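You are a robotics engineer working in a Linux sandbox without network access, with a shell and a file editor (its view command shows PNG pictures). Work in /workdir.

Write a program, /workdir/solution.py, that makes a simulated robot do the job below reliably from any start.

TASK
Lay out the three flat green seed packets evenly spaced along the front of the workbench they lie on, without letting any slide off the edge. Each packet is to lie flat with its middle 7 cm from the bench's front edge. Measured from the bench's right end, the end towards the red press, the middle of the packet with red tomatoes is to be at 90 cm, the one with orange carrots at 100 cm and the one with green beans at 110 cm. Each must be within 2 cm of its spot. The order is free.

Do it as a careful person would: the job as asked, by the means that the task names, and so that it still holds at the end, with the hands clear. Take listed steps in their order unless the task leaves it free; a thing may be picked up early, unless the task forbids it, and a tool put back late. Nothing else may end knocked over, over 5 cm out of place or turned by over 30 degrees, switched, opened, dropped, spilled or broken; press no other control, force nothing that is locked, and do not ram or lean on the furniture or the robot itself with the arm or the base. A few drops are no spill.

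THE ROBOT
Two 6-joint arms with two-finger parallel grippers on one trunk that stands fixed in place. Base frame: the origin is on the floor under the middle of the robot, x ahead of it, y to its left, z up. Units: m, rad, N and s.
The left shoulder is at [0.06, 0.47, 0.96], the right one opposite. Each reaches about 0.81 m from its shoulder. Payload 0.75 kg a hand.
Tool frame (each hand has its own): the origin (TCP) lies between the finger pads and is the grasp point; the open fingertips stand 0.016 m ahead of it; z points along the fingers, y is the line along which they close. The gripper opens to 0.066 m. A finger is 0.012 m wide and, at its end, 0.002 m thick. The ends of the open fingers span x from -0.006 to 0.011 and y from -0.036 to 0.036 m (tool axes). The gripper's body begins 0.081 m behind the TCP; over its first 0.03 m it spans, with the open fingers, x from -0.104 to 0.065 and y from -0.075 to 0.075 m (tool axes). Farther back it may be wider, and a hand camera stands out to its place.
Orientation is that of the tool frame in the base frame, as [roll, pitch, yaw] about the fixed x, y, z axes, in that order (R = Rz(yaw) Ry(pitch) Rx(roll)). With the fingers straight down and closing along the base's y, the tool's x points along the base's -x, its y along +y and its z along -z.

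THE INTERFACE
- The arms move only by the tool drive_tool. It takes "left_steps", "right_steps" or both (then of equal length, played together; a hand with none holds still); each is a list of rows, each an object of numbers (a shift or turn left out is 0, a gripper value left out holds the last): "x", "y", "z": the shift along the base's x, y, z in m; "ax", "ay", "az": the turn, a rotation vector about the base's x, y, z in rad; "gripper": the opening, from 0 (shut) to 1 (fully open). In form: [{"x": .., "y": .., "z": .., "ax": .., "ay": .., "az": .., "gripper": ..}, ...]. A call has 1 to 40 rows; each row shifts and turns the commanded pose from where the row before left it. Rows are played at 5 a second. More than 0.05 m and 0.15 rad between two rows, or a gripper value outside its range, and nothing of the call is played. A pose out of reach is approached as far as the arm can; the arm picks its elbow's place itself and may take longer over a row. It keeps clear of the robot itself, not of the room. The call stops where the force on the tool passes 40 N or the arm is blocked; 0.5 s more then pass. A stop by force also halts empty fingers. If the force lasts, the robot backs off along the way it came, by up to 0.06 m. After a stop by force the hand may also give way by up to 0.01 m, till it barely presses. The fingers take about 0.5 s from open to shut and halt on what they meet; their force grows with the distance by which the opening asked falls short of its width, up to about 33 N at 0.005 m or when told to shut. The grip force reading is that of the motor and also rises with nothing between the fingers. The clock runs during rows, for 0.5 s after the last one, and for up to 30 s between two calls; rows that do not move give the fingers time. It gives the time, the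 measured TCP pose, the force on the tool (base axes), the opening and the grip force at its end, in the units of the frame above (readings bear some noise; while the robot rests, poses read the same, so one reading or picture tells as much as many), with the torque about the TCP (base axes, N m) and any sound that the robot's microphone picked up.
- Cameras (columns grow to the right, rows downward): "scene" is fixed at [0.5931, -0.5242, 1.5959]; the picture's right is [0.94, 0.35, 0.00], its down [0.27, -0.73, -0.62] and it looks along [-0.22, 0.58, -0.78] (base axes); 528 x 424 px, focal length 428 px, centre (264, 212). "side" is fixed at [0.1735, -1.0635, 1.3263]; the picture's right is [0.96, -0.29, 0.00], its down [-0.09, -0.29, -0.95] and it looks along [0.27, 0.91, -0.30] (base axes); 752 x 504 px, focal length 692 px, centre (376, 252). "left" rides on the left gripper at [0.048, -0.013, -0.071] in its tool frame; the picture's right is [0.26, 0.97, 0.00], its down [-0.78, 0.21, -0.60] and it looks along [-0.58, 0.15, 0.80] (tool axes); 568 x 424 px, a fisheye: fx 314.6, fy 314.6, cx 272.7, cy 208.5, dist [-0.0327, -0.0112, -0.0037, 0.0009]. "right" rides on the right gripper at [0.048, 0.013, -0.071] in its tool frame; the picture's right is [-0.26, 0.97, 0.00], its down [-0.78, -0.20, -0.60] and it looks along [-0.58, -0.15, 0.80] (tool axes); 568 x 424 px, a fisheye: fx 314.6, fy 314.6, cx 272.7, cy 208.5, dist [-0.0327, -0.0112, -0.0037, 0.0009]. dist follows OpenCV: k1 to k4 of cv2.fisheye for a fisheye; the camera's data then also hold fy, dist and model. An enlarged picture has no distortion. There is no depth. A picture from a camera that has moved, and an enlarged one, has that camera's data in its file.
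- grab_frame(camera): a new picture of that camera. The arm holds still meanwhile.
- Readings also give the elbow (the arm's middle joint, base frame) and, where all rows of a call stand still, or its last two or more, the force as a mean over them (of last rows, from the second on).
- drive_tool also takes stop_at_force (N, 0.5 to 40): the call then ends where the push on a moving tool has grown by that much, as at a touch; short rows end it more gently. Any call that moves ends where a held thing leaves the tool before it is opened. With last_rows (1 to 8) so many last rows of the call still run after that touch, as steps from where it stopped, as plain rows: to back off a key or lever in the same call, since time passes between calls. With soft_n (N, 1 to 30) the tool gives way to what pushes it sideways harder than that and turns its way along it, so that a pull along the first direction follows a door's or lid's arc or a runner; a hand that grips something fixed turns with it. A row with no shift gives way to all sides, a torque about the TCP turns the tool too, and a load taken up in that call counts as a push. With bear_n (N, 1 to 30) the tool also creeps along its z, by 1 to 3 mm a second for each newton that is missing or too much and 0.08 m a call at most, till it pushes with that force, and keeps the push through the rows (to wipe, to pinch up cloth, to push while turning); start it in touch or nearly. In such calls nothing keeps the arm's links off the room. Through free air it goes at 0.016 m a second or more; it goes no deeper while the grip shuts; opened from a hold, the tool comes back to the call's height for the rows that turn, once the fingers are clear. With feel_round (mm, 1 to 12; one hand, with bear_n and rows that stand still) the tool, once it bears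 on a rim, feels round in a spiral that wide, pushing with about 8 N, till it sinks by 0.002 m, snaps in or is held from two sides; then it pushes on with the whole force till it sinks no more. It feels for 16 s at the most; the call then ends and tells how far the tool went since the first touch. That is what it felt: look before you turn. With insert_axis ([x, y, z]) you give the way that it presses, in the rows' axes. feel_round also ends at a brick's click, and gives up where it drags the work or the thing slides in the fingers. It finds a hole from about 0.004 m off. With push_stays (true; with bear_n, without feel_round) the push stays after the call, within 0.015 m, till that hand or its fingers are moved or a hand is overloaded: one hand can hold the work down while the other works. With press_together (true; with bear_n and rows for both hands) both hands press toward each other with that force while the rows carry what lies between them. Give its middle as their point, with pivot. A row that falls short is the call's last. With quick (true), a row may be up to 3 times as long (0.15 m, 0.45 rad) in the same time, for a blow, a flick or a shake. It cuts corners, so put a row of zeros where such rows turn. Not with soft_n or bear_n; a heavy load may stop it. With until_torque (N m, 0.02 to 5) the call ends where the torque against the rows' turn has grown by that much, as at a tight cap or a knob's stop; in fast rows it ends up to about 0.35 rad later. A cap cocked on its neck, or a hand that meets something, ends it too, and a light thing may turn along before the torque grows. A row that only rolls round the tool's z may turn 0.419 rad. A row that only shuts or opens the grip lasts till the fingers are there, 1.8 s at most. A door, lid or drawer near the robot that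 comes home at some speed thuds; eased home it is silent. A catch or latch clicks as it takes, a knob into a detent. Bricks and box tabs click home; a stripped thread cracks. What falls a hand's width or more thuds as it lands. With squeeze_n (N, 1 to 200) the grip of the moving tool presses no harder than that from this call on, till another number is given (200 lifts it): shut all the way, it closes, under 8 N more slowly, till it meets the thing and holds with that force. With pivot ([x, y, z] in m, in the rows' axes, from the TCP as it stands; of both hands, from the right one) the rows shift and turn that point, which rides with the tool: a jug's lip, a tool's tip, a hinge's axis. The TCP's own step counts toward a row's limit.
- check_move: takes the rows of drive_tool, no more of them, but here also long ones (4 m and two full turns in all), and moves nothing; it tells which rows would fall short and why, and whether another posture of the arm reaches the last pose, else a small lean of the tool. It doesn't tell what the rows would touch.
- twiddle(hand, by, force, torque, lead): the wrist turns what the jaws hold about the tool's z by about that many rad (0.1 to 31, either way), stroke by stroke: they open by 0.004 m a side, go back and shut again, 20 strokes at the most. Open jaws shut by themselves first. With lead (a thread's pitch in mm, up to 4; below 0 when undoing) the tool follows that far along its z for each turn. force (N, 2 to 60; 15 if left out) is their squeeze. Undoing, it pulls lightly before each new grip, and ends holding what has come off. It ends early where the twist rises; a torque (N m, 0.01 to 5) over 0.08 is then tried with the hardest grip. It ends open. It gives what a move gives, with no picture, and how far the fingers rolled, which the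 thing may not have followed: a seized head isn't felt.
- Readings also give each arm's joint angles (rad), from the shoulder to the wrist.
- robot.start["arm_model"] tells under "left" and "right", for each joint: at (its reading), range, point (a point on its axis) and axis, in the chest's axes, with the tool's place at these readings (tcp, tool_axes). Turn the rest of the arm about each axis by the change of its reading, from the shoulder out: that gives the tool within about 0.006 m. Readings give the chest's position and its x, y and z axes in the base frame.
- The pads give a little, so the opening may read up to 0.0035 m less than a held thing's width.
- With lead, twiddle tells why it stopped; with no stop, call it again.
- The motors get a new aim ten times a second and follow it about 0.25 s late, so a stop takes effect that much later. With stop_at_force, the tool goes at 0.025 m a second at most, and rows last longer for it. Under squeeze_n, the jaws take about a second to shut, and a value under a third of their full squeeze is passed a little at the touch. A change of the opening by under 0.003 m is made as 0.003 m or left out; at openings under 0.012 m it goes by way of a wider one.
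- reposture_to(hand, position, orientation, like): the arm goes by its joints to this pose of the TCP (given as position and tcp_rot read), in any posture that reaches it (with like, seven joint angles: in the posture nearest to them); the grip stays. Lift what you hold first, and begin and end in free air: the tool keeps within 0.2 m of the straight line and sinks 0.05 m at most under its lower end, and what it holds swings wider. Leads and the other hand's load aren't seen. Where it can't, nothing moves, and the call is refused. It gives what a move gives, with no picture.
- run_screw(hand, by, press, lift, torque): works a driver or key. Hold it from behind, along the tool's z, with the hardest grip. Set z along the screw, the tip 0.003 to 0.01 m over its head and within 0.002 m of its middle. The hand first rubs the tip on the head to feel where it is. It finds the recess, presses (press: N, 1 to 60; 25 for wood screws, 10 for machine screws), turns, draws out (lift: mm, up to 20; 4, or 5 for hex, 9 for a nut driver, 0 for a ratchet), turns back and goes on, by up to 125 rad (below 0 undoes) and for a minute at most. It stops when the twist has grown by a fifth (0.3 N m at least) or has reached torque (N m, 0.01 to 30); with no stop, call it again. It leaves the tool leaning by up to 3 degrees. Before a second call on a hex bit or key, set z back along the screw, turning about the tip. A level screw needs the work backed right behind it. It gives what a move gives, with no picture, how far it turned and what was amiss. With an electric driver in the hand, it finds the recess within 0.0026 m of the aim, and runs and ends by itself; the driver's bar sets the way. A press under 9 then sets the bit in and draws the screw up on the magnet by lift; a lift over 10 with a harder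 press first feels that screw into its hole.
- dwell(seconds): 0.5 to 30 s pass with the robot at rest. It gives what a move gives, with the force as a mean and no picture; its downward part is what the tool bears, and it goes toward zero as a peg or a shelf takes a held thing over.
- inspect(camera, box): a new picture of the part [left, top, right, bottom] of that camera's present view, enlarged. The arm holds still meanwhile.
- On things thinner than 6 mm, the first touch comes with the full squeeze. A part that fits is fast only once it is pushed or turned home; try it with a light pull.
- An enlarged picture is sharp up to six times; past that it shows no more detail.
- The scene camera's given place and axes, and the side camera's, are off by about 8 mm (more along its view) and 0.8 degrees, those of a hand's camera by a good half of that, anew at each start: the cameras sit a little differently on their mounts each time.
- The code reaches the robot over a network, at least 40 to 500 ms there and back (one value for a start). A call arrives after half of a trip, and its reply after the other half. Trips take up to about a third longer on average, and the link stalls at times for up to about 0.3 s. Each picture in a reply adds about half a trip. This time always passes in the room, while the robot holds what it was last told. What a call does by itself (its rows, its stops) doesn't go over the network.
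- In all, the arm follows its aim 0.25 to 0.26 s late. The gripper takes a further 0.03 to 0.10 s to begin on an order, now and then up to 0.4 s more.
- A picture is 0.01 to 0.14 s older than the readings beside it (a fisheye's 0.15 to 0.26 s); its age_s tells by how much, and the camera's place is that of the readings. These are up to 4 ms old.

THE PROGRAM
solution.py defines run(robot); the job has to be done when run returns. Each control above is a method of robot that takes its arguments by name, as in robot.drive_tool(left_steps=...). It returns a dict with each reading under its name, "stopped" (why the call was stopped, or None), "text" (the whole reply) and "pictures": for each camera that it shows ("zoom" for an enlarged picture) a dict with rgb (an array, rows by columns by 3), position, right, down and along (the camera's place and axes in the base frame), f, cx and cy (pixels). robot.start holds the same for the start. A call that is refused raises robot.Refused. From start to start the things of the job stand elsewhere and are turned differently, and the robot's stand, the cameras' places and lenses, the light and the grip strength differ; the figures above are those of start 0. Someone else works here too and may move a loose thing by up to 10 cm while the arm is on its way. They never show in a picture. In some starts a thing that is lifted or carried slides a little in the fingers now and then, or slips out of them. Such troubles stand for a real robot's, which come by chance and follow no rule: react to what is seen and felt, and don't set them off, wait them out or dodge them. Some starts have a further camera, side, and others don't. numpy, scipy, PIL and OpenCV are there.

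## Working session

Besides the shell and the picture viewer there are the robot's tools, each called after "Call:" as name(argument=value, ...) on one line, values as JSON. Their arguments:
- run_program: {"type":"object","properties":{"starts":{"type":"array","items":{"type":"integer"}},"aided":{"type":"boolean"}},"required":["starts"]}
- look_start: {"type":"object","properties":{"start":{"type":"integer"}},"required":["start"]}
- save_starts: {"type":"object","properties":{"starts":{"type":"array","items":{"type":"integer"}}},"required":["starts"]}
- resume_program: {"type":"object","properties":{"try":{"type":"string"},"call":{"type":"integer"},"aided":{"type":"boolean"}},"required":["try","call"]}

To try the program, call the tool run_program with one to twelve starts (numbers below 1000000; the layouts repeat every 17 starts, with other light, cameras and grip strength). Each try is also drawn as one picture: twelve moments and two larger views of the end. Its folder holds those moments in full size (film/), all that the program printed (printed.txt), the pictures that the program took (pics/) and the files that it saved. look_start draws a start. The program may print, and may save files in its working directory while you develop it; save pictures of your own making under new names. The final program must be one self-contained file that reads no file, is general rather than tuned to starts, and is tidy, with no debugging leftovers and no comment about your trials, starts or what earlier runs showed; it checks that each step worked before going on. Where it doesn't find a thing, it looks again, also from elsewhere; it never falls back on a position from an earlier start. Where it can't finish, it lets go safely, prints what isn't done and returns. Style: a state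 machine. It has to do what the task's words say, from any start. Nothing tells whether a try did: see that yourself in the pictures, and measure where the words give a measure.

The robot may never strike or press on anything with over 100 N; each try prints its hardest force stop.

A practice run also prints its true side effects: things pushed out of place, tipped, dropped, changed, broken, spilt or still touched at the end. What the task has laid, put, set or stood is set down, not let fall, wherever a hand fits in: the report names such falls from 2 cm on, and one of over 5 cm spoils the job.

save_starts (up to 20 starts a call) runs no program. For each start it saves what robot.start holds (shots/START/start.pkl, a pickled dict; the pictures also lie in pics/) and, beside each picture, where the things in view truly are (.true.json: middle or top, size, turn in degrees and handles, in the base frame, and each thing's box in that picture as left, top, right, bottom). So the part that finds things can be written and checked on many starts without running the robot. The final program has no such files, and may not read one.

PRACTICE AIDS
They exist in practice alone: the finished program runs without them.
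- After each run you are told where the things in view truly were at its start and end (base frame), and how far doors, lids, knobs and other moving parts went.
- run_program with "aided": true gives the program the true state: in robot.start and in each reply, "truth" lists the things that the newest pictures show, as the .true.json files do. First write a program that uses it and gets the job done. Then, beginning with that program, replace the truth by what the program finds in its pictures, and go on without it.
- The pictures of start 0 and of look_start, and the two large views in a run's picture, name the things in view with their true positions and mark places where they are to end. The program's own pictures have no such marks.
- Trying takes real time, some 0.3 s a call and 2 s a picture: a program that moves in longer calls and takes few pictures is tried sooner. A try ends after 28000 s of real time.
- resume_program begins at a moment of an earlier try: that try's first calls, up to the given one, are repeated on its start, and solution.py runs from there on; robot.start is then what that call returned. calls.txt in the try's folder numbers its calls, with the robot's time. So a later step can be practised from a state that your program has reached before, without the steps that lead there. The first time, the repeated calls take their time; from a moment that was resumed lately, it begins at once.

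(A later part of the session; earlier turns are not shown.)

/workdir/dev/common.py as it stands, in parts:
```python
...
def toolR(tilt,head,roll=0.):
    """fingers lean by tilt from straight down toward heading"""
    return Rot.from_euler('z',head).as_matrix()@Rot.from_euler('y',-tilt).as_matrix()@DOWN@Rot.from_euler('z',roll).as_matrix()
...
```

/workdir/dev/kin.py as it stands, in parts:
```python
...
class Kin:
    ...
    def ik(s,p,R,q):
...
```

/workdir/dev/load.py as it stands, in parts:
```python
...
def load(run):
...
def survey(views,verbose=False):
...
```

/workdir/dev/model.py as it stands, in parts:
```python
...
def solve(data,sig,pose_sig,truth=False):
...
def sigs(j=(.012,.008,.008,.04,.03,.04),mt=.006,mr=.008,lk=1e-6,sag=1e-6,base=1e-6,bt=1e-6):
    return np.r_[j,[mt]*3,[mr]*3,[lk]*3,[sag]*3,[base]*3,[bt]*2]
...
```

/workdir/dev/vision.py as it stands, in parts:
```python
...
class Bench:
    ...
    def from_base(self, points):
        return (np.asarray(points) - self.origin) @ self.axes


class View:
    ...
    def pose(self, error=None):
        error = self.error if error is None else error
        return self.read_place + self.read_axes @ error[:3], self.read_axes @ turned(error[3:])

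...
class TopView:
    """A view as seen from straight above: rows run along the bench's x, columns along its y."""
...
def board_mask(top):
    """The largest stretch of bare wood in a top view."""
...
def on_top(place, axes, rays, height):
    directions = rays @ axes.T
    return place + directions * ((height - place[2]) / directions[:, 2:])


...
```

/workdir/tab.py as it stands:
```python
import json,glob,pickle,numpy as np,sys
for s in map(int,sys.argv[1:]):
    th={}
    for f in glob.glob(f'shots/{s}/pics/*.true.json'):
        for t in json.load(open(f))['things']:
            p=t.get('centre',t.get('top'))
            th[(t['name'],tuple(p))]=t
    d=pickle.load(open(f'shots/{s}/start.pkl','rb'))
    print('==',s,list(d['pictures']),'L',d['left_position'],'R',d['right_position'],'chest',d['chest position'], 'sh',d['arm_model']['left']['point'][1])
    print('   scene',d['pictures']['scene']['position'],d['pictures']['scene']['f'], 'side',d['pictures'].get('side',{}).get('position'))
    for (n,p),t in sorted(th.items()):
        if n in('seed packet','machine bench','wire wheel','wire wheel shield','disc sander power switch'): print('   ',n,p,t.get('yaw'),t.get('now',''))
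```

```bash
cd /workdir; cat dev/load.py; echo ------; cat dev/model.py; echo ------; cat dev/kin.py; echo -----; cat dev/common.py; echo -----; cat dev/exp4.py
```

```text
import pickle,glob,numpy as np
from vision import *
def load(run):
    L=pickle.load(open(f'runs/{run}/log.pkl','rb')); views=[]
    for n,k,o in L[1:]:
        if 'left_position' in o: last=o
        for name,p in o.get('pictures',{}).items():
            if name in('left','right'):
                v=View(name,p); v.state=last; views.append(v)
    T=L[0][2]['truth']; top=[t['top'] for t in T if t['name']=='machine bench'][0]
    org=np.array([top[0]-.07,top[1]-1,top[2]])
    P=sorted([np.array(t['centre'])[:2]-org[:2] for t in T if t['name']=='seed packet'],key=lambda p:p[1])
    return views,org,dict(zip(('tomatoes','carrots','beans'),P)),L[0][2]
def survey(views,verbose=False):
    b=Bench([0.5,-0.9,0.86])
    for v in views: v.front=find_front(v,b,(-0.2,0.2))
    b=adjust(views,[],b,False)
    for search in((0.012,0.08),(0.006,0.015)):
        G=[grain(v,b,(0.012,0.30)) for v in views]
        T=[t for a,c in itertools.combinations(G,2) if abs(a.eye[1]-c.eye[1])<0.48 for t in[tie(a,c,search)] if t]
        for v in views:
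            v.front=find_front(v,b,(-0.1,0.05)); v.end=find_end(v,b)
        ends=[on_top(*v.pose(),v.end,b.origin[2]) for v in views if len(v.end)]
        if verbose: print([(views.index(t.a),views.index(t.b),len(t.rays_a)) for t in T],[round(e[:,1].mean(),3) for e in ends],[len(v.front) for v in views])
        b=Bench(b.to_base([0,np.median(b.from_base(np.vstack(ends))[:,1]),0]),b.yaw,b.thickness)
        b=adjust(views,T,b,False); b=adjust(views,T,b)
    return b,T
------
import sys,time,os,glob,pickle; sys.path.insert(0,'dev')
from vision import *
from kin import Kin
np.set_printoptions(precision=1,suppress=True,linewidth=220)
def gmat(v,st):
    K=Kin(st,v.hand); q=np.array(v.state[v.hand+'_joint angles'])[Kin.J]; x,Q,J=K.fk(q); ax=J[3:].T; p=v.read_place; R=v.read_axes; P=K.P
    Jc=np.vstack([R.T@np.cross(ax,p-P).T,R.T@ax.T])
    links=np.array([P[2]-P[1],P[4]-P[2],x-P[4]]); links=unit(links)
    Lk=np.vstack([R.T@links.T,np.zeros((3,3))])
    arm=lambda i,pts,m: sum(mm*np.cross(pp-P[i],[0,0,-1])@ax[i] for pp,mm in zip(pts,m))
    hand=(P[4]+x)/2
    sag=np.column_stack([Jc[:,1]*arm(1,[P[2],P[4],hand],[1,.6,.8]),Jc[:,2]*arm(2,[P[4],hand],[.6,.8]),Jc[:,4]*arm(4,[hand],[.8])])
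    base=np.vstack([R.T,np.zeros((3,3))])
    btilt=np.vstack([R.T@np.cross(np.eye(3)[:2],p-P[1]).T,R.T@np.eye(3)[:2].T])
    return np.hstack([Jc,np.eye(6),Lk,sag,base,btilt])
def solve(data,sig,pose_sig,truth=False):
    views,T,b,obs,org,P,st=data
    G=[gmat(v,st) for v in views]; n=G[0].shape[1]; sig=np.array(sig)
    # marginalise the arm parameters: whiten the joint prior of all view errors
    C=np.diag(np.tile(pose_sig,len(views))**2); A=np.zeros((6*len(views),2*n))
    for i,v in enumerate(views): A[6*i:6*i+6,n*(v.hand=='left'):][:,:n]=G[i]*sig
    C=C+A@A.T; W=np.linalg.inv(np.linalg.cholesky(C))
    index={v:i for i,v in enumerate(views)}
    def f(x):
        t=Bench(x[:3],x[3],x[4]); poses=[v.pose(e) for v,e in zip(views,x[5:].reshape(-1,6))]
        s=[edge_misses(v,p,t) for v,p in zip(views,poses)]+[tie_misses(k,poses[index[k.a]],poses[index[k.b]],t.origin[2]) for k in T]
        r=[softened(np.concatenate(s))*2,W@x[5:]]
        if truth:
            r.append((x[:4]-np.r_[org,0])/1e-4)
            r+=[(t.from_base(on_top(*poses[index[v]],ray[None],t.origin[2]+.002))[0,:2]-P[k])/.0005 for v,k,ray in obs]
        return np.concatenate(r)
    x0=np.r_[b.origin,b.yaw,b.thickness,*(v.error for v in views)]
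    res=least_squares(f,x0,x_scale='jac',ftol=1e-5,max_nfev=12); x=res.x
    t=Bench(x[:3],x[3],x[4]); poses=[v.pose(e) for v,e in zip(views,x[5:].reshape(-1,6))]
    e={k:np.median([t.from_base(on_top(*poses[index[v]],ray[None],t.origin[2]+.002))[0,:2]-P[k] for v,kk,ray in obs if kk==k],0)*1e3 for k in P}
    par=(A.T@np.linalg.solve(C,x[5:])).reshape(2,n)*sig
    return e,(t.origin-org)*1e3,par,((W@x[5:])**2).sum()+2*-np.log(np.diag(W)).sum(),x[5:],A/np.tile(sig,2)
def sigs(j=(.012,.008,.008,.04,.03,.04),mt=.006,mr=.008,lk=1e-6,sag=1e-6,base=1e-6,bt=1e-6):
    return np.r_[j,[mt]*3,[mr]*3,[lk]*3,[sag]*3,[base]*3,[bt]*2]
if __name__=='__main__':
    D={f[10:-4]:pickle.load(open(f,'rb')) for f in sorted(glob.glob('/tmp/prep_*'))}
    ps=np.r_[[.001]*3,[.003]*3]
    for nm,s in dict(a=sigs(),b=sigs(mt=.003),c=sigs(lk=.004,mt=.003),d=sigs(sag=.02)).items():
        r=[solve(d,s,ps) for d in D.values()]
        y=np.array([x[0]['beans'][1] for x in r]); print(nm,y,'rms',np.sqrt((y**2).mean()).round(1),'z',np.array([x[1][2] for x in r]),'nll',round(sum(x[3] for x in r)))
------
import numpy as np
from scipy.spatial.transform import Rotation as Rot
class Kin:
    J=[0,1,3,4,5,6]
    def __init__(s,start,h):
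        m=start['arm_model'][h]; C=np.array(start['chest position'])
        s.at=np.array(m['at'])[s.J]; s.pt=np.array(m['point'])[s.J]+C
        a=np.array(m['axis'])[s.J]; s.ax=a/np.linalg.norm(a,axis=1,keepdims=True)
        s.rng=np.array(m['range'])[s.J]; s.tcp=np.array(m['tcp'])+C
        u,_,v=np.linalg.svd(np.array(m['tool_axes']).T); s.R=u@v
    def fk(s,q):
        R=np.eye(3); t=np.zeros(3); P=[];A=[]
        for p,a,d in zip(s.pt,s.ax,q-s.at):
            P.append(R@p+t); A.append(R@a)
            r=Rot.from_rotvec(a*d).as_matrix(); t=R@(p-r@p)+t; R=R@r
        x=R@s.tcp+t; P=np.array(P);A=np.array(A)
        s.P=P
        return x,R@s.R,np.vstack([np.cross(A,x-P).T,A.T])
    def ik(s,p,R,q):
        q=np.array(q,float)
        for _ in range(100):
            x,Q,J=s.fk(q); e=np.r_[p-x,0.2*Rot.from_matrix(R@Q.T).as_rotvec()]
            if np.linalg.norm(e)<1e-6: break
            J=J*np.array([1,1,1,.2,.2,.2])[:,None]
            d=np.linalg.solve(J.T@J+1e-4*np.eye(6),J.T@e)
            q=np.clip(q+d*min(1,.3/np.abs(d).max()),s.rng[:,0],s.rng[:,1])
        return q,np.linalg.norm(e)
-----
import numpy as np, pickle, time, os
from scipy.spatial.transform import Rotation as Rot
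DOWN=np.diag([-1.,1,-1])
def rpy(r): return Rot.from_euler('xyz',r).as_matrix()
def toolR(tilt,head,roll=0.):
    """fingers lean by tilt from straight down toward heading"""
    return Rot.from_euler('z',head).as_matrix()@Rot.from_euler('y',-tilt).as_matrix()@DOWN@Rot.from_euler('z',roll).as_matrix()
class Rec:
    def __init__(s,robot):
        s.r=robot; s.log=[('start',{},robot.start)]; s.last=robot.start
        s.cmd={h:(np.array(robot.start[h+'_position']),rpy(robot.start[h+'_tcp_rot'])) for h in('left','right')}
    def call(s,name,**k):
        t=time.time()
        o=getattr(s.r,name)(**k); s.log.append((name,k,o))
        if 'left_position' in o: s.last=o
        return o
    def pose(s,h): return np.array(s.last[h+'_position']),rpy(s.last[h+'_tcp_rot'])
    def rows(s,h,p,R,step=0.04,ang=0.12,n=None,grip=None):
        p0,R0=s.cmd[h]; d=np.array(p)-p0; w=Rot.from_matrix(R@R0.T).as_rotvec()
        n=n or max(1,int(np.ceil(max(np.linalg.norm(d)/step,np.linalg.norm(w)/ang))))
        r=dict(zip(('x','y','z','ax','ay','az'),map(float,np.r_[d,w]/n)))
        if grip is not None: r['gripper']=grip
        s.cmd[h]=(np.array(p,float),R)
        return [dict(r) for _ in range(n)]
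    def move(s,h,p,R,step=0.04,grip=None,still=1,**k):
        rows=s.rows(h,p,R,step,grip=grip)+[{'x':0.}]*still
        while rows:
            o=s.call('drive_tool',**{h+'_steps':rows[:40]},**k); rows=rows[40:]
        q,Q=s.pose(h)
        print(h,'to',np.round(p,3),'err mm',np.round((q-p)*1e3,1),'deg',np.round(np.degrees(Rot.from_matrix(Q@R.T).as_rotvec()),1),'F',o[h+'_ft_force'],'stop',o['stopped'],'t',o['clock'],list(o.get('pictures',{})))
        return o
    def save(s,n='log.pkl'): pickle.dump(s.log,open(n,'wb'))
-----
def run(robot):
    s=Rec(robot)
    b=[t for t in robot.start['truth'] if t['name']=='machine bench'][0]['top']; xe=b[0]-0.07
    mount={}
    for h in('left','right'):
        p,R=s.pose(h); c=robot.start['pictures'][h]
        u,_,v=np.linalg.svd(np.array([c['right'],c['down'],c['along']]).T)
        mount[h]=(R.T@(c['position']-p),R.T@u@v)
    def look(h,back,y,up,head=0.,grab=True):
        phi=np.arctan2(back+0.06,up)+0.24
        C=Rot.from_euler('z',head).as_matrix()@np.array([[0,1,0],[np.cos(phi),0,np.sin(phi)],[np.sin(phi),0,-np.cos(phi)]]).T
        R=C@mount[h][1].T; p=np.array([xe-back,y,0.86+up])-R@mount[h][0]
        s.move(h,p,R,still=3)
        if grab: s.call('grab_frame',camera=h)
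    import builtins,io,contextlib
    with open('out.txt','w') as f, contextlib.redirect_stdout(f):
      try:
        look('left',.22,.45,.28)
        for y in(-0.05,-0.25,-0.45,-0.65,-0.85): look('right',.22,y,.28)
        for y in(-0.8,-0.45,-0.12): look('right',.11,y,.22)
        look('right',.22,-.45,.28,grab=False)
        for y in(0.25,0.05): look('left',.22,y,.28)
        look('left',.11,.12,.22)
        look('left',.22,.45,.28,grab=False)
        s.call('grab_frame',camera='scene')
      finally:
        s.save()
```

```bash
cd /workdir; cat dev/prep.py; cat dev/exp3.py; cat dev/sheet.py; python3 tab.py 2>/dev/null | head -40; nproc; python3 -c "
import pickle
s=pickle.load(open('shots/0/start.pkl','rb'))
print(s.keys()); print(s['text'][:1500]); print(s['arm_model']['left'])
print({k:(v if k!='rgb' else v.shape) for k,v in s['pictures']['left'].items()})
"
```

```text
import sys,time,os; sys.path.insert(0,'dev')
from load import *
import vision
for run in sys.argv[1:]:
    run=os.path.basename(run)
    views,org,P,st=load(run)
    b,T=survey(views)
    last=views[[i for i,v in enumerate(views) if v.hand=='right'][np.argmin([v.read_place[1] for v in views if v.hand=='right'])]]
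    for v in views:
        if len(v.end) and abs(b.from_base(on_top(*v.pose(),v.end,b.origin[2]))[:,1].mean())>0.01: v.end=v.end[:0]
    b=adjust(views,T,b)
    obs=[(v,p.kind,v.rays_to(b.to_base([*p.middle,.002]))) for v in views for p in find_packets(v,b) if np.abs(p.middle-P[p.kind]).max()<.1 and abs(p.turn)<.2]
    for v in views: v.rgb=None; v.state={k:x for k,x in v.state.items() if k not in('pictures','truth')}
    st={k:x for k,x in st.items() if k!='pictures'}
    pickle.dump((views,T,b,obs,org,P,st),open(f'/tmp/prep_{run}.pkl','wb'))
def run(robot):
    s=Rec(robot)
    def look(h,x,y,z,t,k=0.5):
        az=np.arctan2(y-(0.47 if h=='left' else -0.47),x-.06)
        s.move(h,[x,y,z],toolR(t,az*k),still=3); s.call('grab_frame',camera=h)
    try:
        s.move('left',[0.33,0.45,1.10],toolR(.45,0))
        for y in(-0.05,-0.25,-0.45,-0.65,-0.85): look('right',0.38,y,1.10,.45)
        for y in(-0.85,-0.65,-0.45,-0.25,-0.08): look('right',0.47,y,1.04,.3)
        s.move('right',[0.33,-0.45,1.10],toolR(.45,0))
        s.call('grab_frame',camera='scene')
        for y in(0.45,0.25,0.05): look('left',0.38,y,1.10,.45)
        for y in(0.1,0.3): look('left',0.44,y,1.0,.3)
    finally:
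        s.save()
import sys,cv2,numpy as np,glob,os
def sheet(files,out,cols=3,w=568,h=424):
    ims=[]
    for f in files:
        im=cv2.imread(f); k=min(w/im.shape[1],h/im.shape[0]); im=cv2.resize(im,None,fx=k,fy=k,interpolation=cv2.INTER_AREA)
        c=np.zeros((h,w,3),np.uint8); c[:im.shape[0],:im.shape[1]]=im[:h,:w]
        cv2.putText(c,os.path.basename(f)[:-4],(5,18),0,0.55,(0,255,255),2); ims.append(c)
    while len(ims)%cols: ims.append(np.zeros_like(ims[0]))
    cv2.imwrite(out,np.vstack([np.hstack(ims[i:i+cols]) for i in range(0,len(ims),cols)]))
if __name__=='__main__': sheet(sys.argv[2:],sys.argv[1])
2
dict_keys(['stopped', 'text', 'clock', 'left_position', 'left_tcp_rot', 'left_ft_force', 'left_ft_torque', 'left_finger_gap', 'left_grip_force', 'left_joint angles', 'left_elbow', 'right_position', 'right_tcp_rot', 'right_ft_force', 'right_ft_torque', 'right_finger_gap', 'right_grip_force', 'right_joint angles', 'right_elbow', 'chest position', 'chest axes', 'pictures', 'arm_model'])
clock: 0.0
left_position: [0.3641, 0.2067, 1.0149]
left_tcp_rot: [3.133, -0.007, 3.14]
left_ft_force: [0.9, 0.1, 0.6]
left_ft_torque: [-0.02, 0.01, 0.02]
left_finger_gap: 0.0661
left_grip_force: 0.1
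left_joint angles: [0.716, 0.161, 0.0, 1.518, -0.002, 1.477, 0.714]
left_elbow: [0.14, 0.4, 1.2467]
right_position: [0.3251, -0.1405, 1.0415]
right_tcp_rot: [-3.136, -0.005, -3.14]
right_ft_force: [-0.7, 0.2, -0.3]
right_ft_torque: [-0.02, 0.0, 0.0]
right_finger_gap: 0.0661
right_grip_force: 0.1
right_joint angles: [0.894, 0.223, 0.0, 1.342, 0.0, 1.585, 0.89]
right_elbow: [0.1379, -0.3728, 1.2391]
chest position: [-0.0001, 0.0002, 0.9599]
chest axes: [[1.0, 0.0, 0.0], [0.0, 1.0, 0.0], [0.0, 0.0, 1.0]]
{'at': [0.71489, 0.15987, 0.0, 1.51791, -0.00157, 1.4762, 0.71332], 'range': [[-3.05433, 3.05433], [-1.81514, 1.22173], [0.0, 0.0], [0.03491, 3.10669], [-3.05433, 3.05433], [-1.8326, 2.19911], [-3.05433, 3.05433]], 'point': [[0.06, 0.47, -0.048], [0.06, 0.47, 0.0], [0.06, 0.47, 0.0], [0.1405, 0.4001, 0.2867], [0.2906, 0.2698, 0.2653], [0.3657, 0.2046, 0.2546], [0.3648, 0.2056, 0.1499]], 'axis': [[0.0, 0.0, -1.0], [0.6556, 0.7551, 0.0], [0.0, 0.0, 0.0], [0.6556, 0.7551, 0.0], [-0.7508, 0.6518, 0.1068], [0.6557, 0.755, 0.0015], [0.0084, -0.0093, 0.9999]], 'slides': [False, False, False, False, False, False, False], 'tcp': [0.3641, 0.2065, 0.0549], 'tool_axes': [[-1.0, 0.0009, 0.0076], [0.001, 1.0, 0.0093], [-0.0076, 0.0093, -0.9999]]}
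{'position': array([0.3166, 0.1928, 1.0865]), 'right': array([-0.2541,  0.9671,  0.0102]), 'down': array([0.7811, 0.1989, 0.5919]), 'along': array([ 0.5704,  0.1584, -0.8059]), 'f': 314.6, 'cx': 272.7, 'cy': 208.5, 'fy': 314.6, 'dist': array([-0.0327, -0.0112, -0.0037,  0.0009]), 'model': 'fisheye', 'age_s': 0.184, 'rgb': (424, 568, 3)}
```

View /workdir/start0/pics/000_scene.png

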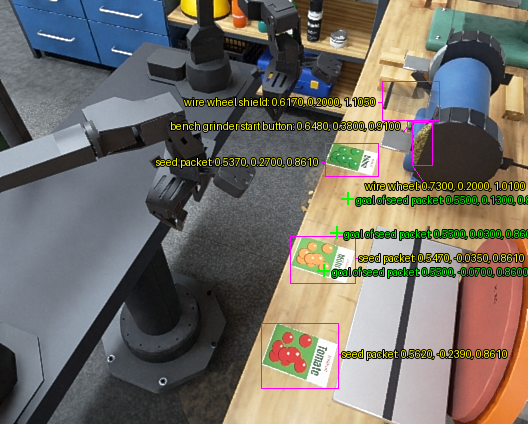

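```bash
cd /workdir; cat tab.py; cat dev/tab.py 2>/dev/null; python3 - <<'E'
import pickle,glob,json,numpy as np
for i in range(17):
    s=pickle.load(open(f'shots/{i}/start.pkl','rb'))
    T={}
    for f in glob.glob(f'shots/{i}/pics/*.true.json'):
        d=json.load(open(f))
        d=d if isinstance(d,list) else d.get('things',d)
        for t in d:
            T[(t['name'],tuple(np.round(t.get('centre',t.get('top')),3)))]=t
    top=[k[1] for k in T if k[0]=='machine bench']
    P=sorted([k[1][:2] for k in T if k[0]=='seed packet'],key=lambda p:p[1])
    print(i,[tuple(map(float,t)) for t in top],[tuple(map(float,p)) for p in P],s['left_position'],s['right_position'],s['chest position'],list(s['pictures']))
E
```

```text
import json,glob,pickle,numpy as np,sys
for s in map(int,sys.argv[1:]):
    th={}
    for f in glob.glob(f'shots/{s}/pics/*.true.json'):
        for t in json.load(open(f))['things']:
            p=t.get('centre',t.get('top'))
            th[(t['name'],tuple(p))]=t
    d=pickle.load(open(f'shots/{s}/start.pkl','rb'))
    print('==',s,list(d['pictures']),'L',d['left_position'],'R',d['right_position'],'chest',d['chest position'], 'sh',d['arm_model']['left']['point'][1])
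    print('   scene',d['pictures']['scene']['position'],d['pictures']['scene']['f'], 'side',d['pictures'].get('side',{}).get('position'))
    for (n,p),t in sorted(th.items()):
        if n in('seed packet','machine bench','wire wheel','wire wheel shield','disc sander power switch'): print('   ',n,p,t.get('yaw'),t.get('now',''))
0 [(0.55, 0.03, 0.86)] [(0.562, -0.239), (0.547, -0.035), (0.537, 0.27)] [0.3641, 0.2067, 1.0149] [0.3251, -0.1405, 1.0415] [-0.0001, 0.0002, 0.9599] ['scene', 'right', 'left', 'side']
1 [(0.55, 0.08, 0.86)] [(0.559, -0.191), (0.544, -0.04), (0.588, 0.346)] [0.3578, 0.2171, 1.0621] [0.3511, -0.6872, 1.0038] [0.0, -0.0002, 0.9601] ['scene', 'right', 'left', 'side']
2 [(0.55, 0.08, 0.86)] [(0.562, -0.217), (0.581, -0.009), (0.526, 0.337)] [0.3049, 0.1811, 1.1288] [0.3335, -0.1185, 1.015] [-0.0002, -0.0, 0.9599] ['scene', 'right', 'left', 'side']
3 [(0.6, -0.02, 0.86)] [(0.583, -0.347), (0.628, -0.117), (0.592, 0.212)] [0.3451, 0.0794, 1.0135] [0.3136, -0.1653, 1.0692] [-0.0, -0.0001, 0.96] ['scene', 'right', 'left', 'side']
4 [(0.55, -0.02, 0.86)] [(0.563, -0.383), (0.547, -0.142), (0.531, 0.211)] [0.2814, 0.0716, 1.082] [0.3737, -0.1887, 1.0153] [0.0001, 0.0002, 0.9599] ['scene', 'right', 'left', 'side']
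5 [(0.6, 0.03, 0.86)] [(0.583, -0.29), (0.589, -0.108), (0.585, 0.295)] [0.3207, 0.151, 1.0154] [0.3261, -0.719, 1.0643] [-0.0001, -0.0003, 0.96] ['scene', 'right', 'left', 'side']
6 [(0.55, 0.08, 0.86)] [(0.532, -0.239), (0.546, -0.011), (0.572, 0.345)] [0.3221, 0.1464, 1.0149] [0.2781, -0.0827, 1.0703] [0.0001, 0.0, 0.96] ['scene', 'right', 'left', 'side']
7 [(0.55, -0.02, 0.86)] [(0.554, -0.338), (0.58, -0.167), (0.557, 0.212)] [0.345, 0.0795, 1.0146] [0.3111, -0.1699, 1.095] [-0.0, -0.0, 0.9599] ['scene', 'right', 'left', 'side']
8 [(0.55, 0.08, 0.86)] [(0.552, -0.188), (0.532, -0.017), (0.531, 0.348)] [0.3113, 0.1691, 1.0654] [0.3326, -0.1208, 1.0147] [-0.0001, 0.0001, 0.9599] ['scene', 'right', 'left', 'side']
9 [(0.55, -0.02, 0.86)] [(0.571, -0.262), (0.54, -0.095), (0.522, 0.224)] [0.324, 0.1431, 1.0152] [0.3176, -0.7268, 1.0486] [-0.0001, 0.0, 0.9601] ['scene', 'right', 'left', 'side']
10 [(0.6, -0.02, 0.86)] [(0.585, -0.2), (0.596, -0.107), (0.589, 0.215)] [0.3422, 0.0916, 1.0438] [0.3045, -0.1814, 1.0698] [0.0, -0.0001, 0.96] ['scene', 'right', 'left', 'side']
11 [(0.55, -0.02, 0.86)] [(0.543, -0.203), (0.563, -0.099), (0.544, 0.245)] [0.3306, 0.1268, 1.0147] [0.3185, -0.7287, 1.0805] [-0.0, -0.0001, 0.96] ['scene', 'right', 'left', 'side']
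12 [(0.55, -0.02, 0.86)] [(0.57, -0.2), (0.541, -0.09), (0.532, 0.249)] [0.3311, 0.1266, 1.0143] [0.3767, -0.1824, 1.015] [-0.0001, 0.0, 0.9602] ['scene', 'right', 'left', 'side']
13 [(0.6, -0.02, 0.86)] [(0.626, -0.35), (0.602, -0.153), (0.647, 0.227)] [0.2744, 0.0943, 1.0677] [0.3712, -0.1927, 1.0152] [0.0001, -0.0003, 0.9601] ['scene', 'right', 'left', 'side']
14 [(0.55, 0.03, 0.86)] [(0.535, -0.158), (0.585, -0.073), (0.55, 0.275)] [0.327, 0.1366, 1.0354] [0.2635, -0.1218, 1.0922] [0.0, -0.0, 0.96] ['scene', 'right', 'left', 'side']
15 [(0.55, 0.03, 0.86)] [(0.564, -0.205), (0.538, -0.042), (0.548, 0.296)] [0.3229, 0.1445, 1.0153] [0.336, -0.112, 1.0461] [-0.0001, 0.0001, 0.9598] ['scene', 'right', 'left', 'side']
16 [(0.55, -0.02, 0.86)] [(0.542, -0.318), (0.558, -0.08), (0.588, 0.233)] [0.3426, 0.0899, 1.0141] [0.3045, -0.1802, 1.0692] [0.0001, -0.0, 0.96] ['scene', 'right', 'left', 'side']
```

```bash
cd /workdir; ls runs/004_start0 runs/004_start0/pics; cat runs/004_start0/printed.txt | head -70; cat dev/exp2.py
```

```text
runs/004_start0:
calls.txt
film
film.png
log.pkl
pics
printed.txt
solution.py

runs/004_start0/pics:
000_left.json
000_left.png
000_right.json
000_right.png
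000_scene.json
000_scene.png
000_side.json
000_side.png
003_left.json
003_left.png
004_side.json
004_side.png
020_left.json
020_left.png
021_side.json
021_side.png
024_scene.json
024_scene.png
026_scene.json
026_scene.png
028_scene.json
028_scene.png
030_scene.json
030_scene.png
033_scene.json
033_scene.png
036_right.json
036_right.png
037_side.json
037_side.png
040_right.json
040_right.png
041_side.json
041_side.png
044_right.json
044_right.png
045_scene.json
045_scene.png
048_scene.json
048_scene.png
left to [0.42 0.27 0.96] err mm [ 0.1 -1.5 -3.6] deg [ 0.3  1.  -0.6] F [11.4, -9.1, 0.3] stop None t 2.2 []
left to [0.533 0.271 0.907] err mm [-5.8  1.1 -1. ] deg [-0.1  0.6 -0.6] F [-14.0, 5.2, 1.6] stop None t 3.9 []
   0 [0.529, 0.2716, 0.9049] [0.533  0.2712 0.9044] [-7.6, 2.8, 3.7] None 5.7 None
   1 [0.5301, 0.2712, 0.9037] [0.533  0.2712 0.9014] [-3.7, 2.4, 5.3] None 7.0 None
   2 [0.531, 0.2712, 0.903] [0.533  0.2712 0.8984] [-1.3, 0.6, 5.6] None 8.2 None
   3 [0.5314, 0.2712, 0.9005] [0.533  0.2712 0.8954] [0.6, -0.5, 6.0] None 9.5 None
   4 [0.532, 0.2708, 0.8977] [0.533  0.2712 0.8924] [4.2, -2.6, 6.6] None 10.8 None
   5 [0.5322, 0.2707, 0.8953] [0.533  0.2712 0.8894] [4.0, -1.9, 7.1] None 12.1 None
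   6 [0.5324, 0.2707, 0.8925] [0.533  0.2712 0.8864] [2.9, -2.2, 6.5] None 13.3 None
   7 [0.532, 0.2711, 0.8891] [0.533  0.2712 0.8834] [4.2, -1.9, 5.8] None 14.6 None
   8 [0.5325, 0.271, 0.8851] [0.533  0.2712 0.8804] [1.7, -1.1, 5.9] None 15.9 None
   9 [0.533, 0.2707, 0.8843] [0.533  0.2712 0.8774] [4.2, -1.9, 7.5] None 17.1 None
   10 [0.5338, 0.2702, 0.8841] [0.533  0.2712 0.8744] [2.3, -1.1, 9.5] None 18.4 None
   11 [0.5348, 0.2698, 0.8843] [0.533  0.2712 0.8714] [0.5, -2.1, 10.9] None 19.7 None
[([0.547, -0.035, 0.861], -90.0, 0), ([0.562, -0.239, 0.861], -90.0, 0), ([0.54, 0.269, 0.861], -90.0, 0)]
left to [0.536 0.236 0.871] err mm [ 1.6  4.4 11.6] deg [-0.8 -1.  -0.3] F [-10.7, 9.8, 8.6] stop None t 21.9 []
   drag [0.5378, 0.2406, 0.883] [0.5362 0.2362 0.8714] [-10.7, 9.8, 8.6] None 21.9 None
[([0.547, -0.035, 0.861], -90.0, 0), ([0.562, -0.239, 0.861], -90.0, 0), ([0.544, 0.241, 0.861], -90.0, 0)]
left to [0.539 0.201 0.871] err mm [ 1.4  4.4 10.7] deg [-0.7 -1.  -0.4] F [-10.0, 10.7, 8.8] stop None t 23.9 []
   drag [0.5409, 0.2056, 0.8821] [0.5395 0.2012 0.8714] [-10.0, 10.7, 8.8] None 23.9 None
[([0.547, -0.035, 0.861], -90.0, 0), ([0.562, -0.239, 0.861], -90.0, 0), ([0.548, 0.206, 0.861], -90.0, 0)]
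left to [0.543 0.166 0.871] err mm [ 1.8  3.7 10.1] deg [-0.8 -0.9 -0.4] F [-11.6, 12.5, 9.4] stop None t 25.8 []
   drag [0.5445, 0.1699, 0.8815] [0.5427 0.1662 0.8714] [-11.6, 12.5, 9.4] None 25.8 None
[([0.547, -0.035, 0.861], -90.0, 0), ([0.562, -0.239, 0.861], -90.0, 0), ([0.552, 0.171, 0.861], -90.0, 0)]
left to [0.546 0.131 0.871] err mm [1.7 4.  9.7] deg [-0.4 -0.9 -0.5] F [-11.5, 13.5, 6.3] stop None t 27.9 []
   drag [0.5477, 0.1352, 0.8811] [0.546  0.1312 0.8714] [-11.5, 13.5, 6.3] None 27.9 None
[([0.547, -0.035, 0.861], -90.0, 0), ([0.562, -0.239, 0.861], -90.0, 0), ([0.556, 0.137, 0.861], -90.0, 0)]
left to [0.546 0.131 0.911] err mm [ -4.4   3.5 -25.2] deg [ 1.3  2.  -0.3] F [0.4, 1.7, -8.5] stop None t 30.0 []
left to [0.35 0.3  1.  ] err mm [ 1.1 -4.3  1.5] deg [-0.2  0.3 -0.6] F [9.5, -9.6, -0.3] stop None t 32.3 []
[([0.547, -0.035, 0.861], -90.0, 0), ([0.562, -0.239, 0.861], -90.0, 0), ([0.549, 0.137, 0.861], -90.0, 0)]
right to [ 0.42  -0.035  0.96 ] err mm [-2.1 -5.  -0.2] deg [-0.2  0.2  0.4] F [-7.5, -15.5, -0.1] stop None t 34.7 []
right to [ 0.543 -0.035  0.907] err mm [-4.7 -2.1 -1.9] deg [-0.1  0.1  0.5] F [-16.3, -18.4, 0.1] stop None t 36.4 []
clock: 38.7
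left_position: [0.3503, 0.2968, 1.0003]
left_tcp_rot: [-3.138, 0.693, 2.834]
left_ft_force: [0.3, 1.9, -1.7]
left_ft_torque: [-0.32, -0.15, -0.12]
left_finger_gap: 0.0
left_grip_force: 24.2
left_joint angles: [0.67, -0.412, 0.0, 2.34, -0.412, 0.593, 0.634]
left_elbow: [0.009, 0.511, 1.2589]
right_position: [0.5394, -0.0356, 0.8978]
right_tcp_rot: [-3.139, 0.693, -3.128]
right_ft_force: [-12.6, -14.5, -3.1]
right_ft_torque: [0.27, -0.22, 0.22]
right_finger_gap: 0.0399
right_grip_force: 0.0
right_joint angles: [0.888, 0.848, 0.0, 0.934, -0.634, 0.976, 1.134]
right_elbow: [0.227, -0.265, 1.114]
right joints allow a turn about the tool's z of: [1.92, -4.189]
chest position: [-0.0001, 0.0002, 0.9599]
chest axes: [[1.0, 0.0, 0.0], [0.0, 1.0, 0.0], [0.0, 0.0, 1.0]]
stopped in row 6 (right hand): the force on the tool changed by as much as was asked; the commanded pose now lies on the row's line, as far along as the tool got
clock: 40.5
left_position: [0.3503, 0.2968, 1.0003]
left_tcp_rot: [-3.138, 0.693, 2.834]
left_ft_force: [0.8, 1.4, -1.8]
left_mean force: [0.42, 1.56, -1.43]
left_ft_torque: [-0.29, -0.14, -0.07]
left_finger_gap: 0.0
left_grip_force: 24.1
left_joint angles: [0.67, -0.412, 0.0, 2.34, -0.414, 0.593, 0.634]
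left_elbow: [0.009, 0.511, 1.2589]
right_position: [0.5398, -0.0357, 0.8966]
right_tcp_rot: [3.14, 0.698, -3.129]
right_ft_force: [5.9, 8.3, 3.7]
right_mean force: [4.05, 5.51, 1.92]
right_ft_torque: [-0.28, 0.31, -0.26]
right_finger_gap: 0.0399
right_grip_force: 0.0
def pk(o): return [(t['centre'],t['yaw'],t['tilt']) for t in o.get('truth',[]) if t['name']=='seed packet']
def run(robot):
    s=Rec(robot)
    def show(tag,h):
        o=s.last; print('  ',tag,o[h+'_position'],np.round(s.cmd[h][0],4),o[h+'_ft_force'],o['stopped'],o['clock'],o.get('sound'))
    try:
        P=sorted(p[0][::-1][1:] for p in pk(robot.start))
        (ty,tx),(cy,cx),(by,bx)=P
        b=[t for t in robot.start['truth'] if t['name']=='machine bench'][0]['top']
        # left: bean, shut fingers, position steps
        h='left'; R=toolR(0.7,-0.3); tip=R@np.array([0.008,0,0.016])
        s.move(h,np.array([0.42,by,0.96]),R,grip=0.)
        s.move(h,np.array([bx,by,0.89])-tip,R)
        s.call('grab_frame',camera='left'); s.call('grab_frame',camera='side')
        for i in range(16):
            s.cmd[h]=(s.cmd[h][0]+[0,0,-0.003],R)
            s.call('drive_tool',left_steps=[{'z':-0.003},{'x':0.},{'x':0.}]); show(i,h)
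            if s.pose(h)[0][2]-s.cmd[h][0][2]>0.012: break
        s.call('grab_frame',camera='left'); o=s.call('grab_frame',camera='side'); print(pk(o))
        d=np.array([b[0]-bx,b[1]+0.1-by,0])
        for i in range(4):
            s.move(h,s.cmd[h][0]+d/4,R,step=0.01); show('drag',h)
            o=s.call('grab_frame',camera='scene'); print(pk(o))
        s.move(h,s.cmd[h][0]+[0,0,0.04],R,step=0.01)
        s.move(h,[0.35,0.3,1.0],R)
        o=s.call('grab_frame',camera='scene'); print(pk(o))
        # right: carrot, half-open fingers, stop at force + bear
        h='right'; R=toolR(0.7,0.0); tip=R@np.array([0.008,0,0.016])
        s.move(h,np.array([0.42,cy,0.96]),R,grip=0.6)
        s.move(h,np.array([cx,cy,0.89])-tip,R)
        s.call('grab_frame',camera='right'); s.call('grab_frame',camera='side')
        o=s.call('drive_tool',right_steps=[{'z':-0.003}]*16,stop_at_force=5); print(o['text'])
        s.call('grab_frame',camera='right'); s.call('grab_frame',camera='side')
        o=s.call('drive_tool',right_steps=[{'z':0.}]*3,bear_n=5,insert_axis=[0,0,-1]); print(o['text'])
        d=np.array([b[0]-cx,b[1]-cy,0])/8
        o=s.call('drive_tool',right_steps=[{'x':d[0],'y':d[1]}]*8,bear_n=5,insert_axis=[0,0,-1]); print(o['text'])
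        s.call('grab_frame',camera='right');o=s.call('grab_frame',camera='scene'); print(pk(o))
        o=s.call('drive_tool',right_steps=[{'z':0.01}]*4); show('up',h)
        o=s.call('drive_tool',right_steps=[{'x':-0.04,'z':0.01}]*4); show('back',h)
        o=s.call('grab_frame',camera='scene'); print(pk(o))
    finally:
        s.save()
```

```bash
cd /workdir; P=runs/004_start0/pics; python3 dev/sheet.py /tmp/s.png $P/003_left.png $P/020_left.png $P/021_side.png $P/036_right.png $P/040_right.png $P/044_right.png
```

```text
(no output)
```

View /tmp/s.png

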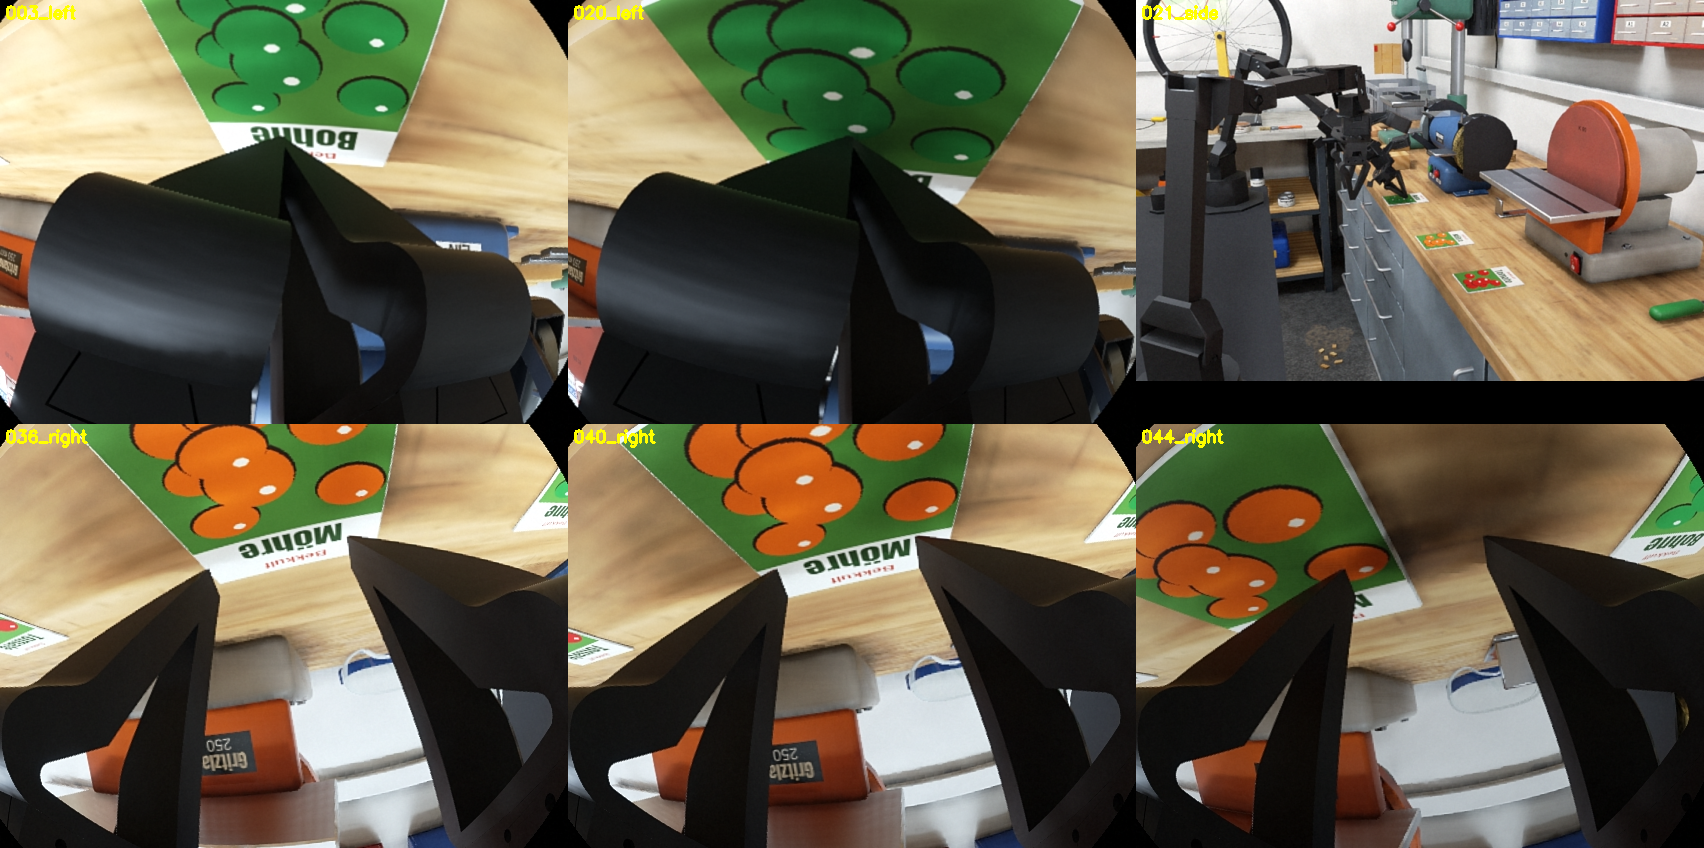

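```bash
cd /workdir; ls /tmp/prep_* 2>/dev/null; cat > /tmp/t1.py <<'E'
import sys,time; sys.path.insert(0,'dev')
from model import *
D={f[10:-4]:pickle.load(open(f,'rb')) for f in sorted(glob.glob('/tmp/prep_006*'))}
ps=np.r_[[.001]*3,[.003]*3]
s=sigs(j=(.011,.005,.006,.035,.025,.037),mt=.0045,mr=.005,base=.003,bt=.003)
for name,keep in (('all',lambda v:True),('far',lambda v:v.read_place[2]>1.11)):
    ys=[];zs=[]
    for k,(views,T,b,obs,org,P,st) in D.items():
        V=[v for v in views if keep(v)]
        t0=time.time()
        r=solve((V,[t for t in T if t.a in V and t.b in V],b,[o for o in obs if o[0] in V],org,P,st),s,ps)
        ys.append(r[0]['beans'][1]); zs.append(r[1][2])
    print(name,len(V),np.array(ys),np.array(zs),time.time()-t0)
E
python3 /tmp/t1.py 2>&1 | tail
python3 - <<'E'
import sys,pickle; sys.path.insert(0,'/workdir/dev')
from kin import *; from common import toolR
st=pickle.load(open('/workdir/shots/0/start.pkl','rb'))
K=Kin(st,'right')
np.set_printoptions(precision=3,suppress=True)
for tilt in(.7,.75,.8):
  for r in(.68,.70,.72,.73,.74):
    az=.75; R=toolR(tilt,az); p=np.array([.06+r*np.cos(az),-.47+r*np.sin(az),.862])-R@[.009,0,.016]
    q,e=K.ik(p,R,[.8,.8,1,0,.7,0]); print(tilt,r,q,round(e,4))
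E
```

```text
/tmp/prep_005_start0.pkl
/tmp/prep_005_start2.pkl
/tmp/prep_006_start1.pkl
/tmp/prep_006_start10.pkl
/tmp/prep_006_start13.pkl
/tmp/prep_006_start4.pkl
/tmp/prep_006_start5.pkl
/tmp/prep_006_start6.pkl
/tmp/prep_006_start7.pkl
/tmp/prep_006_start9.pkl
all 12 [ 0.5 -0.5 -0.1  2.1  0.4 -2.6  3.2  0.1] [-1.2 -3.1 -3.7 -4.  -1.  -3.5  1.  -0.9] 1.4537100791931152
far 8 [ 0.6 -0.2 -0.3  3.7 -0.2 -1.6  3.6  1.1] [-0.  -3.3 -4.4 -5.  -0.5 -4.1  1.6 -0.1] 0.3723769187927246
0.7 0.68 [ 0.75   0.825  1.04   0.     0.578 -0.001] 0.0
0.7 0.7 [ 0.75   0.918  0.862  0.     0.663 -0.001] 0.0
0.7 0.72 [ 0.75   1.043  0.618  0.     0.782 -0.001] 0.0
0.7 0.73 [ 0.75   1.147  0.411  0.     0.884 -0.001] 0.0
0.7 0.74 [ 0.75   1.209  0.293  0.     0.93  -0.001] 0.0468
0.75 0.68 [ 0.75   0.8    1.111  0.     0.481 -0.001] 0.0
0.75 0.7 [ 0.75   0.885  0.949  0.     0.559 -0.001] 0.0
0.75 0.72 [ 0.75   0.99   0.744  0.     0.659 -0.001] 0.0
0.75 0.73 [ 0.75   1.061  0.605  0.     0.727 -0.001] 0.0
0.75 0.74 [ 0.75   1.172  0.384  0.     0.837 -0.001] 0.0
0.8 0.68 [ 0.75   0.78   1.175  0.001  0.387 -0.002] 0.0
0.8 0.7 [ 0.75   0.859  1.024  0.     0.46  -0.002] 0.0
0.8 0.72 [ 0.75   0.953  0.842  0.     0.548 -0.001] 0.0
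0.8 0.73 [ 0.75   1.01   0.729  0.     0.604 -0.001] 0.0
0.8 0.74 [ 0.75   1.083  0.585  0.     0.675 -0.001] 0.0
```

```bash
cd /workdir; python3 - <<'E'
import sys,pickle; sys.path.insert(0,'/workdir/dev')
from kin import *; from common import toolR
st=pickle.load(open('/workdir/shots/0/start.pkl','rb'))
K=Kin(st,'right')
np.set_printoptions(precision=2,suppress=True)
for tilt in(.65,.75):
 for hd in(.65,.3):
  for x,y in((.52,-.12),(.52,-.2),(.52,-.3),(.52,-.4),(.52,-.48),(.45,-.3),(.45,-.4)):
    R=toolR(tilt,hd); p=np.array([x,y,.862])-R@[.009,0,.016]
    q,e=K.ik(p,R,[.8,.8,1,0,.7,0]); print(tilt,hd,x,y,q,round(e,4))
E
cat > /tmp/t2.py <<'E'
import sys; sys.path.insert(0,'dev')
from load import *
for run in ('005_start3','006_start6'):
    views,org,P,st=load(run)
    b,T=survey(views,True)
    print(run,b.origin-org)
    ims=[]
    for v in views:
        if len(v.end):
            top=TopView(v,b,(-0.05,0.2),0.4,0.0015); im=top.rgb[::-1,::-1,::-1].astype(np.uint8).copy()
            m=board_mask(top)[::-1,::-1]; im2=im.copy(); im2[~m]//=4
            pts=b.from_base(on_top(*v.pose(),v.end,b.origin[2]))
            for p in pts:
                c=p[:2]/top.pixel-top.first; cv2.circle(im,(int(im.shape[1]-1-c[1]),int(im.shape[0]-1-c[0])),3,(0,0,255),1)
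            ims.append(np.hstack([im,im2]))
    cv2.imwrite(f'/tmp/end_{run}.png',np.vstack(ims))
cv2.imwrite('/tmp/s.png',np.vstack([cv2.imread(f'/tmp/end_{r}.png') for r in('005_start3','006_start6')]))
E
python3 /tmp/t2.py | cut -c1-600
```

```text
0.65 0.65 0.52 -0.12 [ 0.65  0.51  1.61 -0.    0.38 -0.  ] 0.0
0.65 0.65 0.52 -0.2 [ 0.49  0.39  1.81  0.31  0.31 -0.42] 0.0
0.65 0.65 0.52 -0.3 [ 0.26  0.29  1.97  0.73  0.35 -1.02] 0.0
0.65 0.65 0.52 -0.4 [-0.01  0.26  2.02  0.9   0.49 -1.4 ] 0.0
0.65 0.65 0.52 -0.48 [-0.23  0.28  1.98  0.91  0.63 -1.57] 0.0
0.65 0.65 0.45 -0.3 [ 0.32  0.12  2.24  0.89  0.26 -1.14] 0.0
0.65 0.65 0.45 -0.4 [-0.02  0.08  2.29  1.05  0.45 -1.56] 0.0
0.65 0.3 0.52 -0.12 [ 0.74  0.53  1.56 -0.55  0.52  0.85] 0.0
0.65 0.3 0.52 -0.2 [ 0.6   0.39  1.8  -0.52  0.37  0.73] 0.0
0.65 0.3 0.52 -0.3 [ 0.37  0.27  2.   -0.19  0.23  0.25] 0.0
0.65 0.3 0.52 -0.4 [ 0.1   0.21  2.09  0.56  0.23 -0.71] 0.0
0.65 0.3 0.52 -0.48 [-0.14  0.22  2.09  0.85  0.35 -1.17] 0.0
0.65 0.3 0.45 -0.3 [ 0.46  0.11  2.25 -0.59  0.17  0.71] 0.0
0.65 0.3 0.45 -0.4 [ 0.12  0.03  2.36  0.76  0.16 -0.9 ] 0.0
0.75 0.65 0.52 -0.12 [ 0.65  0.48  1.7  -0.    0.21 -0.  ] 0.0
0.75 0.65 0.52 -0.2 [ 0.49  0.37  1.9   0.69  0.17 -0.81] 0.0
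0.75 0.65 0.52 -0.3 [ 0.24  0.28  2.05  1.2   0.3  -1.5 ] 0.0
0.75 0.65 0.52 -0.4 [-0.04  0.26  2.09  1.22  0.48 -1.72] 0.0
0.75 0.65 0.52 -0.48 [-0.27  0.29  2.04  1.13  0.64 -1.81] 0.0
0.75 0.65 0.45 -0.3 [ 0.3   0.11  2.31  1.55  0.24 -1.82] 0.0
0.75 0.65 0.45 -0.4 [-0.05  0.08  2.35  1.39  0.47 -1.92] 0.0
0.75 0.3 0.52 -0.12 [ 0.76  0.51  1.65 -0.84  0.42  1.14] 0.0
0.75 0.3 0.52 -0.2 [ 0.61  0.38  1.88 -0.94  0.26  1.15] 0.0
0.75 0.3 0.52 -0.3 [ 0.38  0.26  2.08 -0.75  0.07  0.81] 0.0
0.75 0.3 0.52 -0.4 [ 0.09  0.2   2.17  1.36  0.15 -1.52] 0.0
0.75 0.3 0.52 -0.48 [-0.16  0.21  2.16  1.33  0.31 -1.67] 0.0
0.75 0.3 0.45 -0.3 [ 0.46  0.1   2.33 -1.8   0.11  1.93] 0.0
0.75 0.3 0.45 -0.4 [ 0.11  0.03  2.43 -1.17 -0.14  1.03] 0.0
[(0, 1, 36), (0, 2, 17), (0, 7, 11), (0, 8, 31), (0, 9, 58), (0, 11, 25), (0, 12, 36), (0, 13, 16), (1, 2, 54), (1, 3, 24), (1, 6, 20), (1, 7, 47), (1, 8, 75), (1, 9, 33), (1, 12, 8), (2, 3, 60), (2, 4, 27), (2, 5, 15), (2, 6, 33), (2, 7, 82), (2, 8, 30), (2, 9, 15), (3, 4, 30), (3, 5, 27), (3, 6, 41), (3, 7, 47), (3, 8, 18), (4, 5, 33), (4, 6, 24), (4, 7, 16), (5, 6, 18), (5, 7, 8), (6, 7, 24), (6, 8, 8), (7, 8, 28), (7, 9, 10), (8, 9, 27), (9, 11, 12), (9, 12, 19), (9, 13, 10), (10, 11, 54), (10, 12, 40), (10, 13, 40), (10, 14, 18), (11, 12, 43), (11, 13, 45), (11, 14, 24), (12, 13, 57), (12
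[(0, 1, 35), (0, 2, 15), (0, 7, 11), (0, 8, 31), (0, 9, 60), (0, 11, 32), (0, 12, 51), (0, 13, 42), (1, 2, 58), (1, 3, 35), (1, 6, 20), (1, 7, 46), (1, 8, 73), (1, 9, 30), (1, 12, 22), (1, 13, 10), (2, 3, 63), (2, 4, 30), (2, 5, 16), (2, 6, 34), (2, 7, 86), (2, 8, 34), (2, 9, 16), (3, 4, 31), (3, 5, 26), (3, 6, 51), (3, 7, 48), (3, 8, 20), (4, 5, 40), (4, 6, 23), (4, 7, 16), (5, 6, 19), (5, 7, 8), (6, 7, 25), (7, 8, 29), (7, 9, 10), (8, 9, 24), (8, 12, 18), (9, 11, 16), (9, 12, 37), (9, 13, 34), (10, 11, 63), (10, 12, 43), (10, 13, 49), (10, 14, 24), (11, 12, 47), (11, 13, 49), (11, 14, 30), (
005_start3 [ 0.01021651 -0.02463823 -0.00448933]
[(0, 9, 21), (0, 10, 19), (0, 11, 15), (1, 2, 38), (1, 3, 33), (1, 7, 34), (1, 8, 65), (1, 10, 33), (2, 3, 57), (2, 4, 21), (2, 7, 42), (2, 8, 39), (3, 4, 46), (3, 5, 13), (3, 6, 15), (3, 7, 74), (3, 8, 20), (4, 5, 16), (4, 6, 16), (4, 7, 27), (5, 6, 19), (7, 8, 21), (8, 10, 17), (9, 10, 23), (9, 11, 35), (10, 11, 40)] [np.float64(-0.905), np.float64(-0.918), np.float64(-0.912)] [12, 12, 12, 12, 12, 12, 12, 12, 12, 12, 12, 12]
[(0, 9, 30), (0, 10, 25), (0, 11, 28), (1, 2, 39), (1, 3, 38), (1, 7, 32), (1, 8, 69), (1, 9, 12), (1, 10, 35), (1, 11, 27), (2, 3, 58), (2, 4, 23), (2, 7, 44), (2, 8, 39), (2, 10, 9), (3, 4, 50), (3, 5, 16), (3, 6, 16), (3, 7, 82), (3, 8, 31), (4, 5, 15), (4, 6, 18), (4, 7, 33), (5, 6, 25), (7, 8, 25), (8, 10, 22), (8, 11, 14), (9, 10, 28), (9, 11, 43), (10, 11, 53)] [np.float64(-0.922), np.float64(-0.925), np.float64(-0.924), np.float64(-0.206)] [12, 12, 12, 12, 12, 12, 12, 12, 12, 12, 12, 12]
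006_start6 [-0.00157514 -0.00588004 -0.00637182]
```

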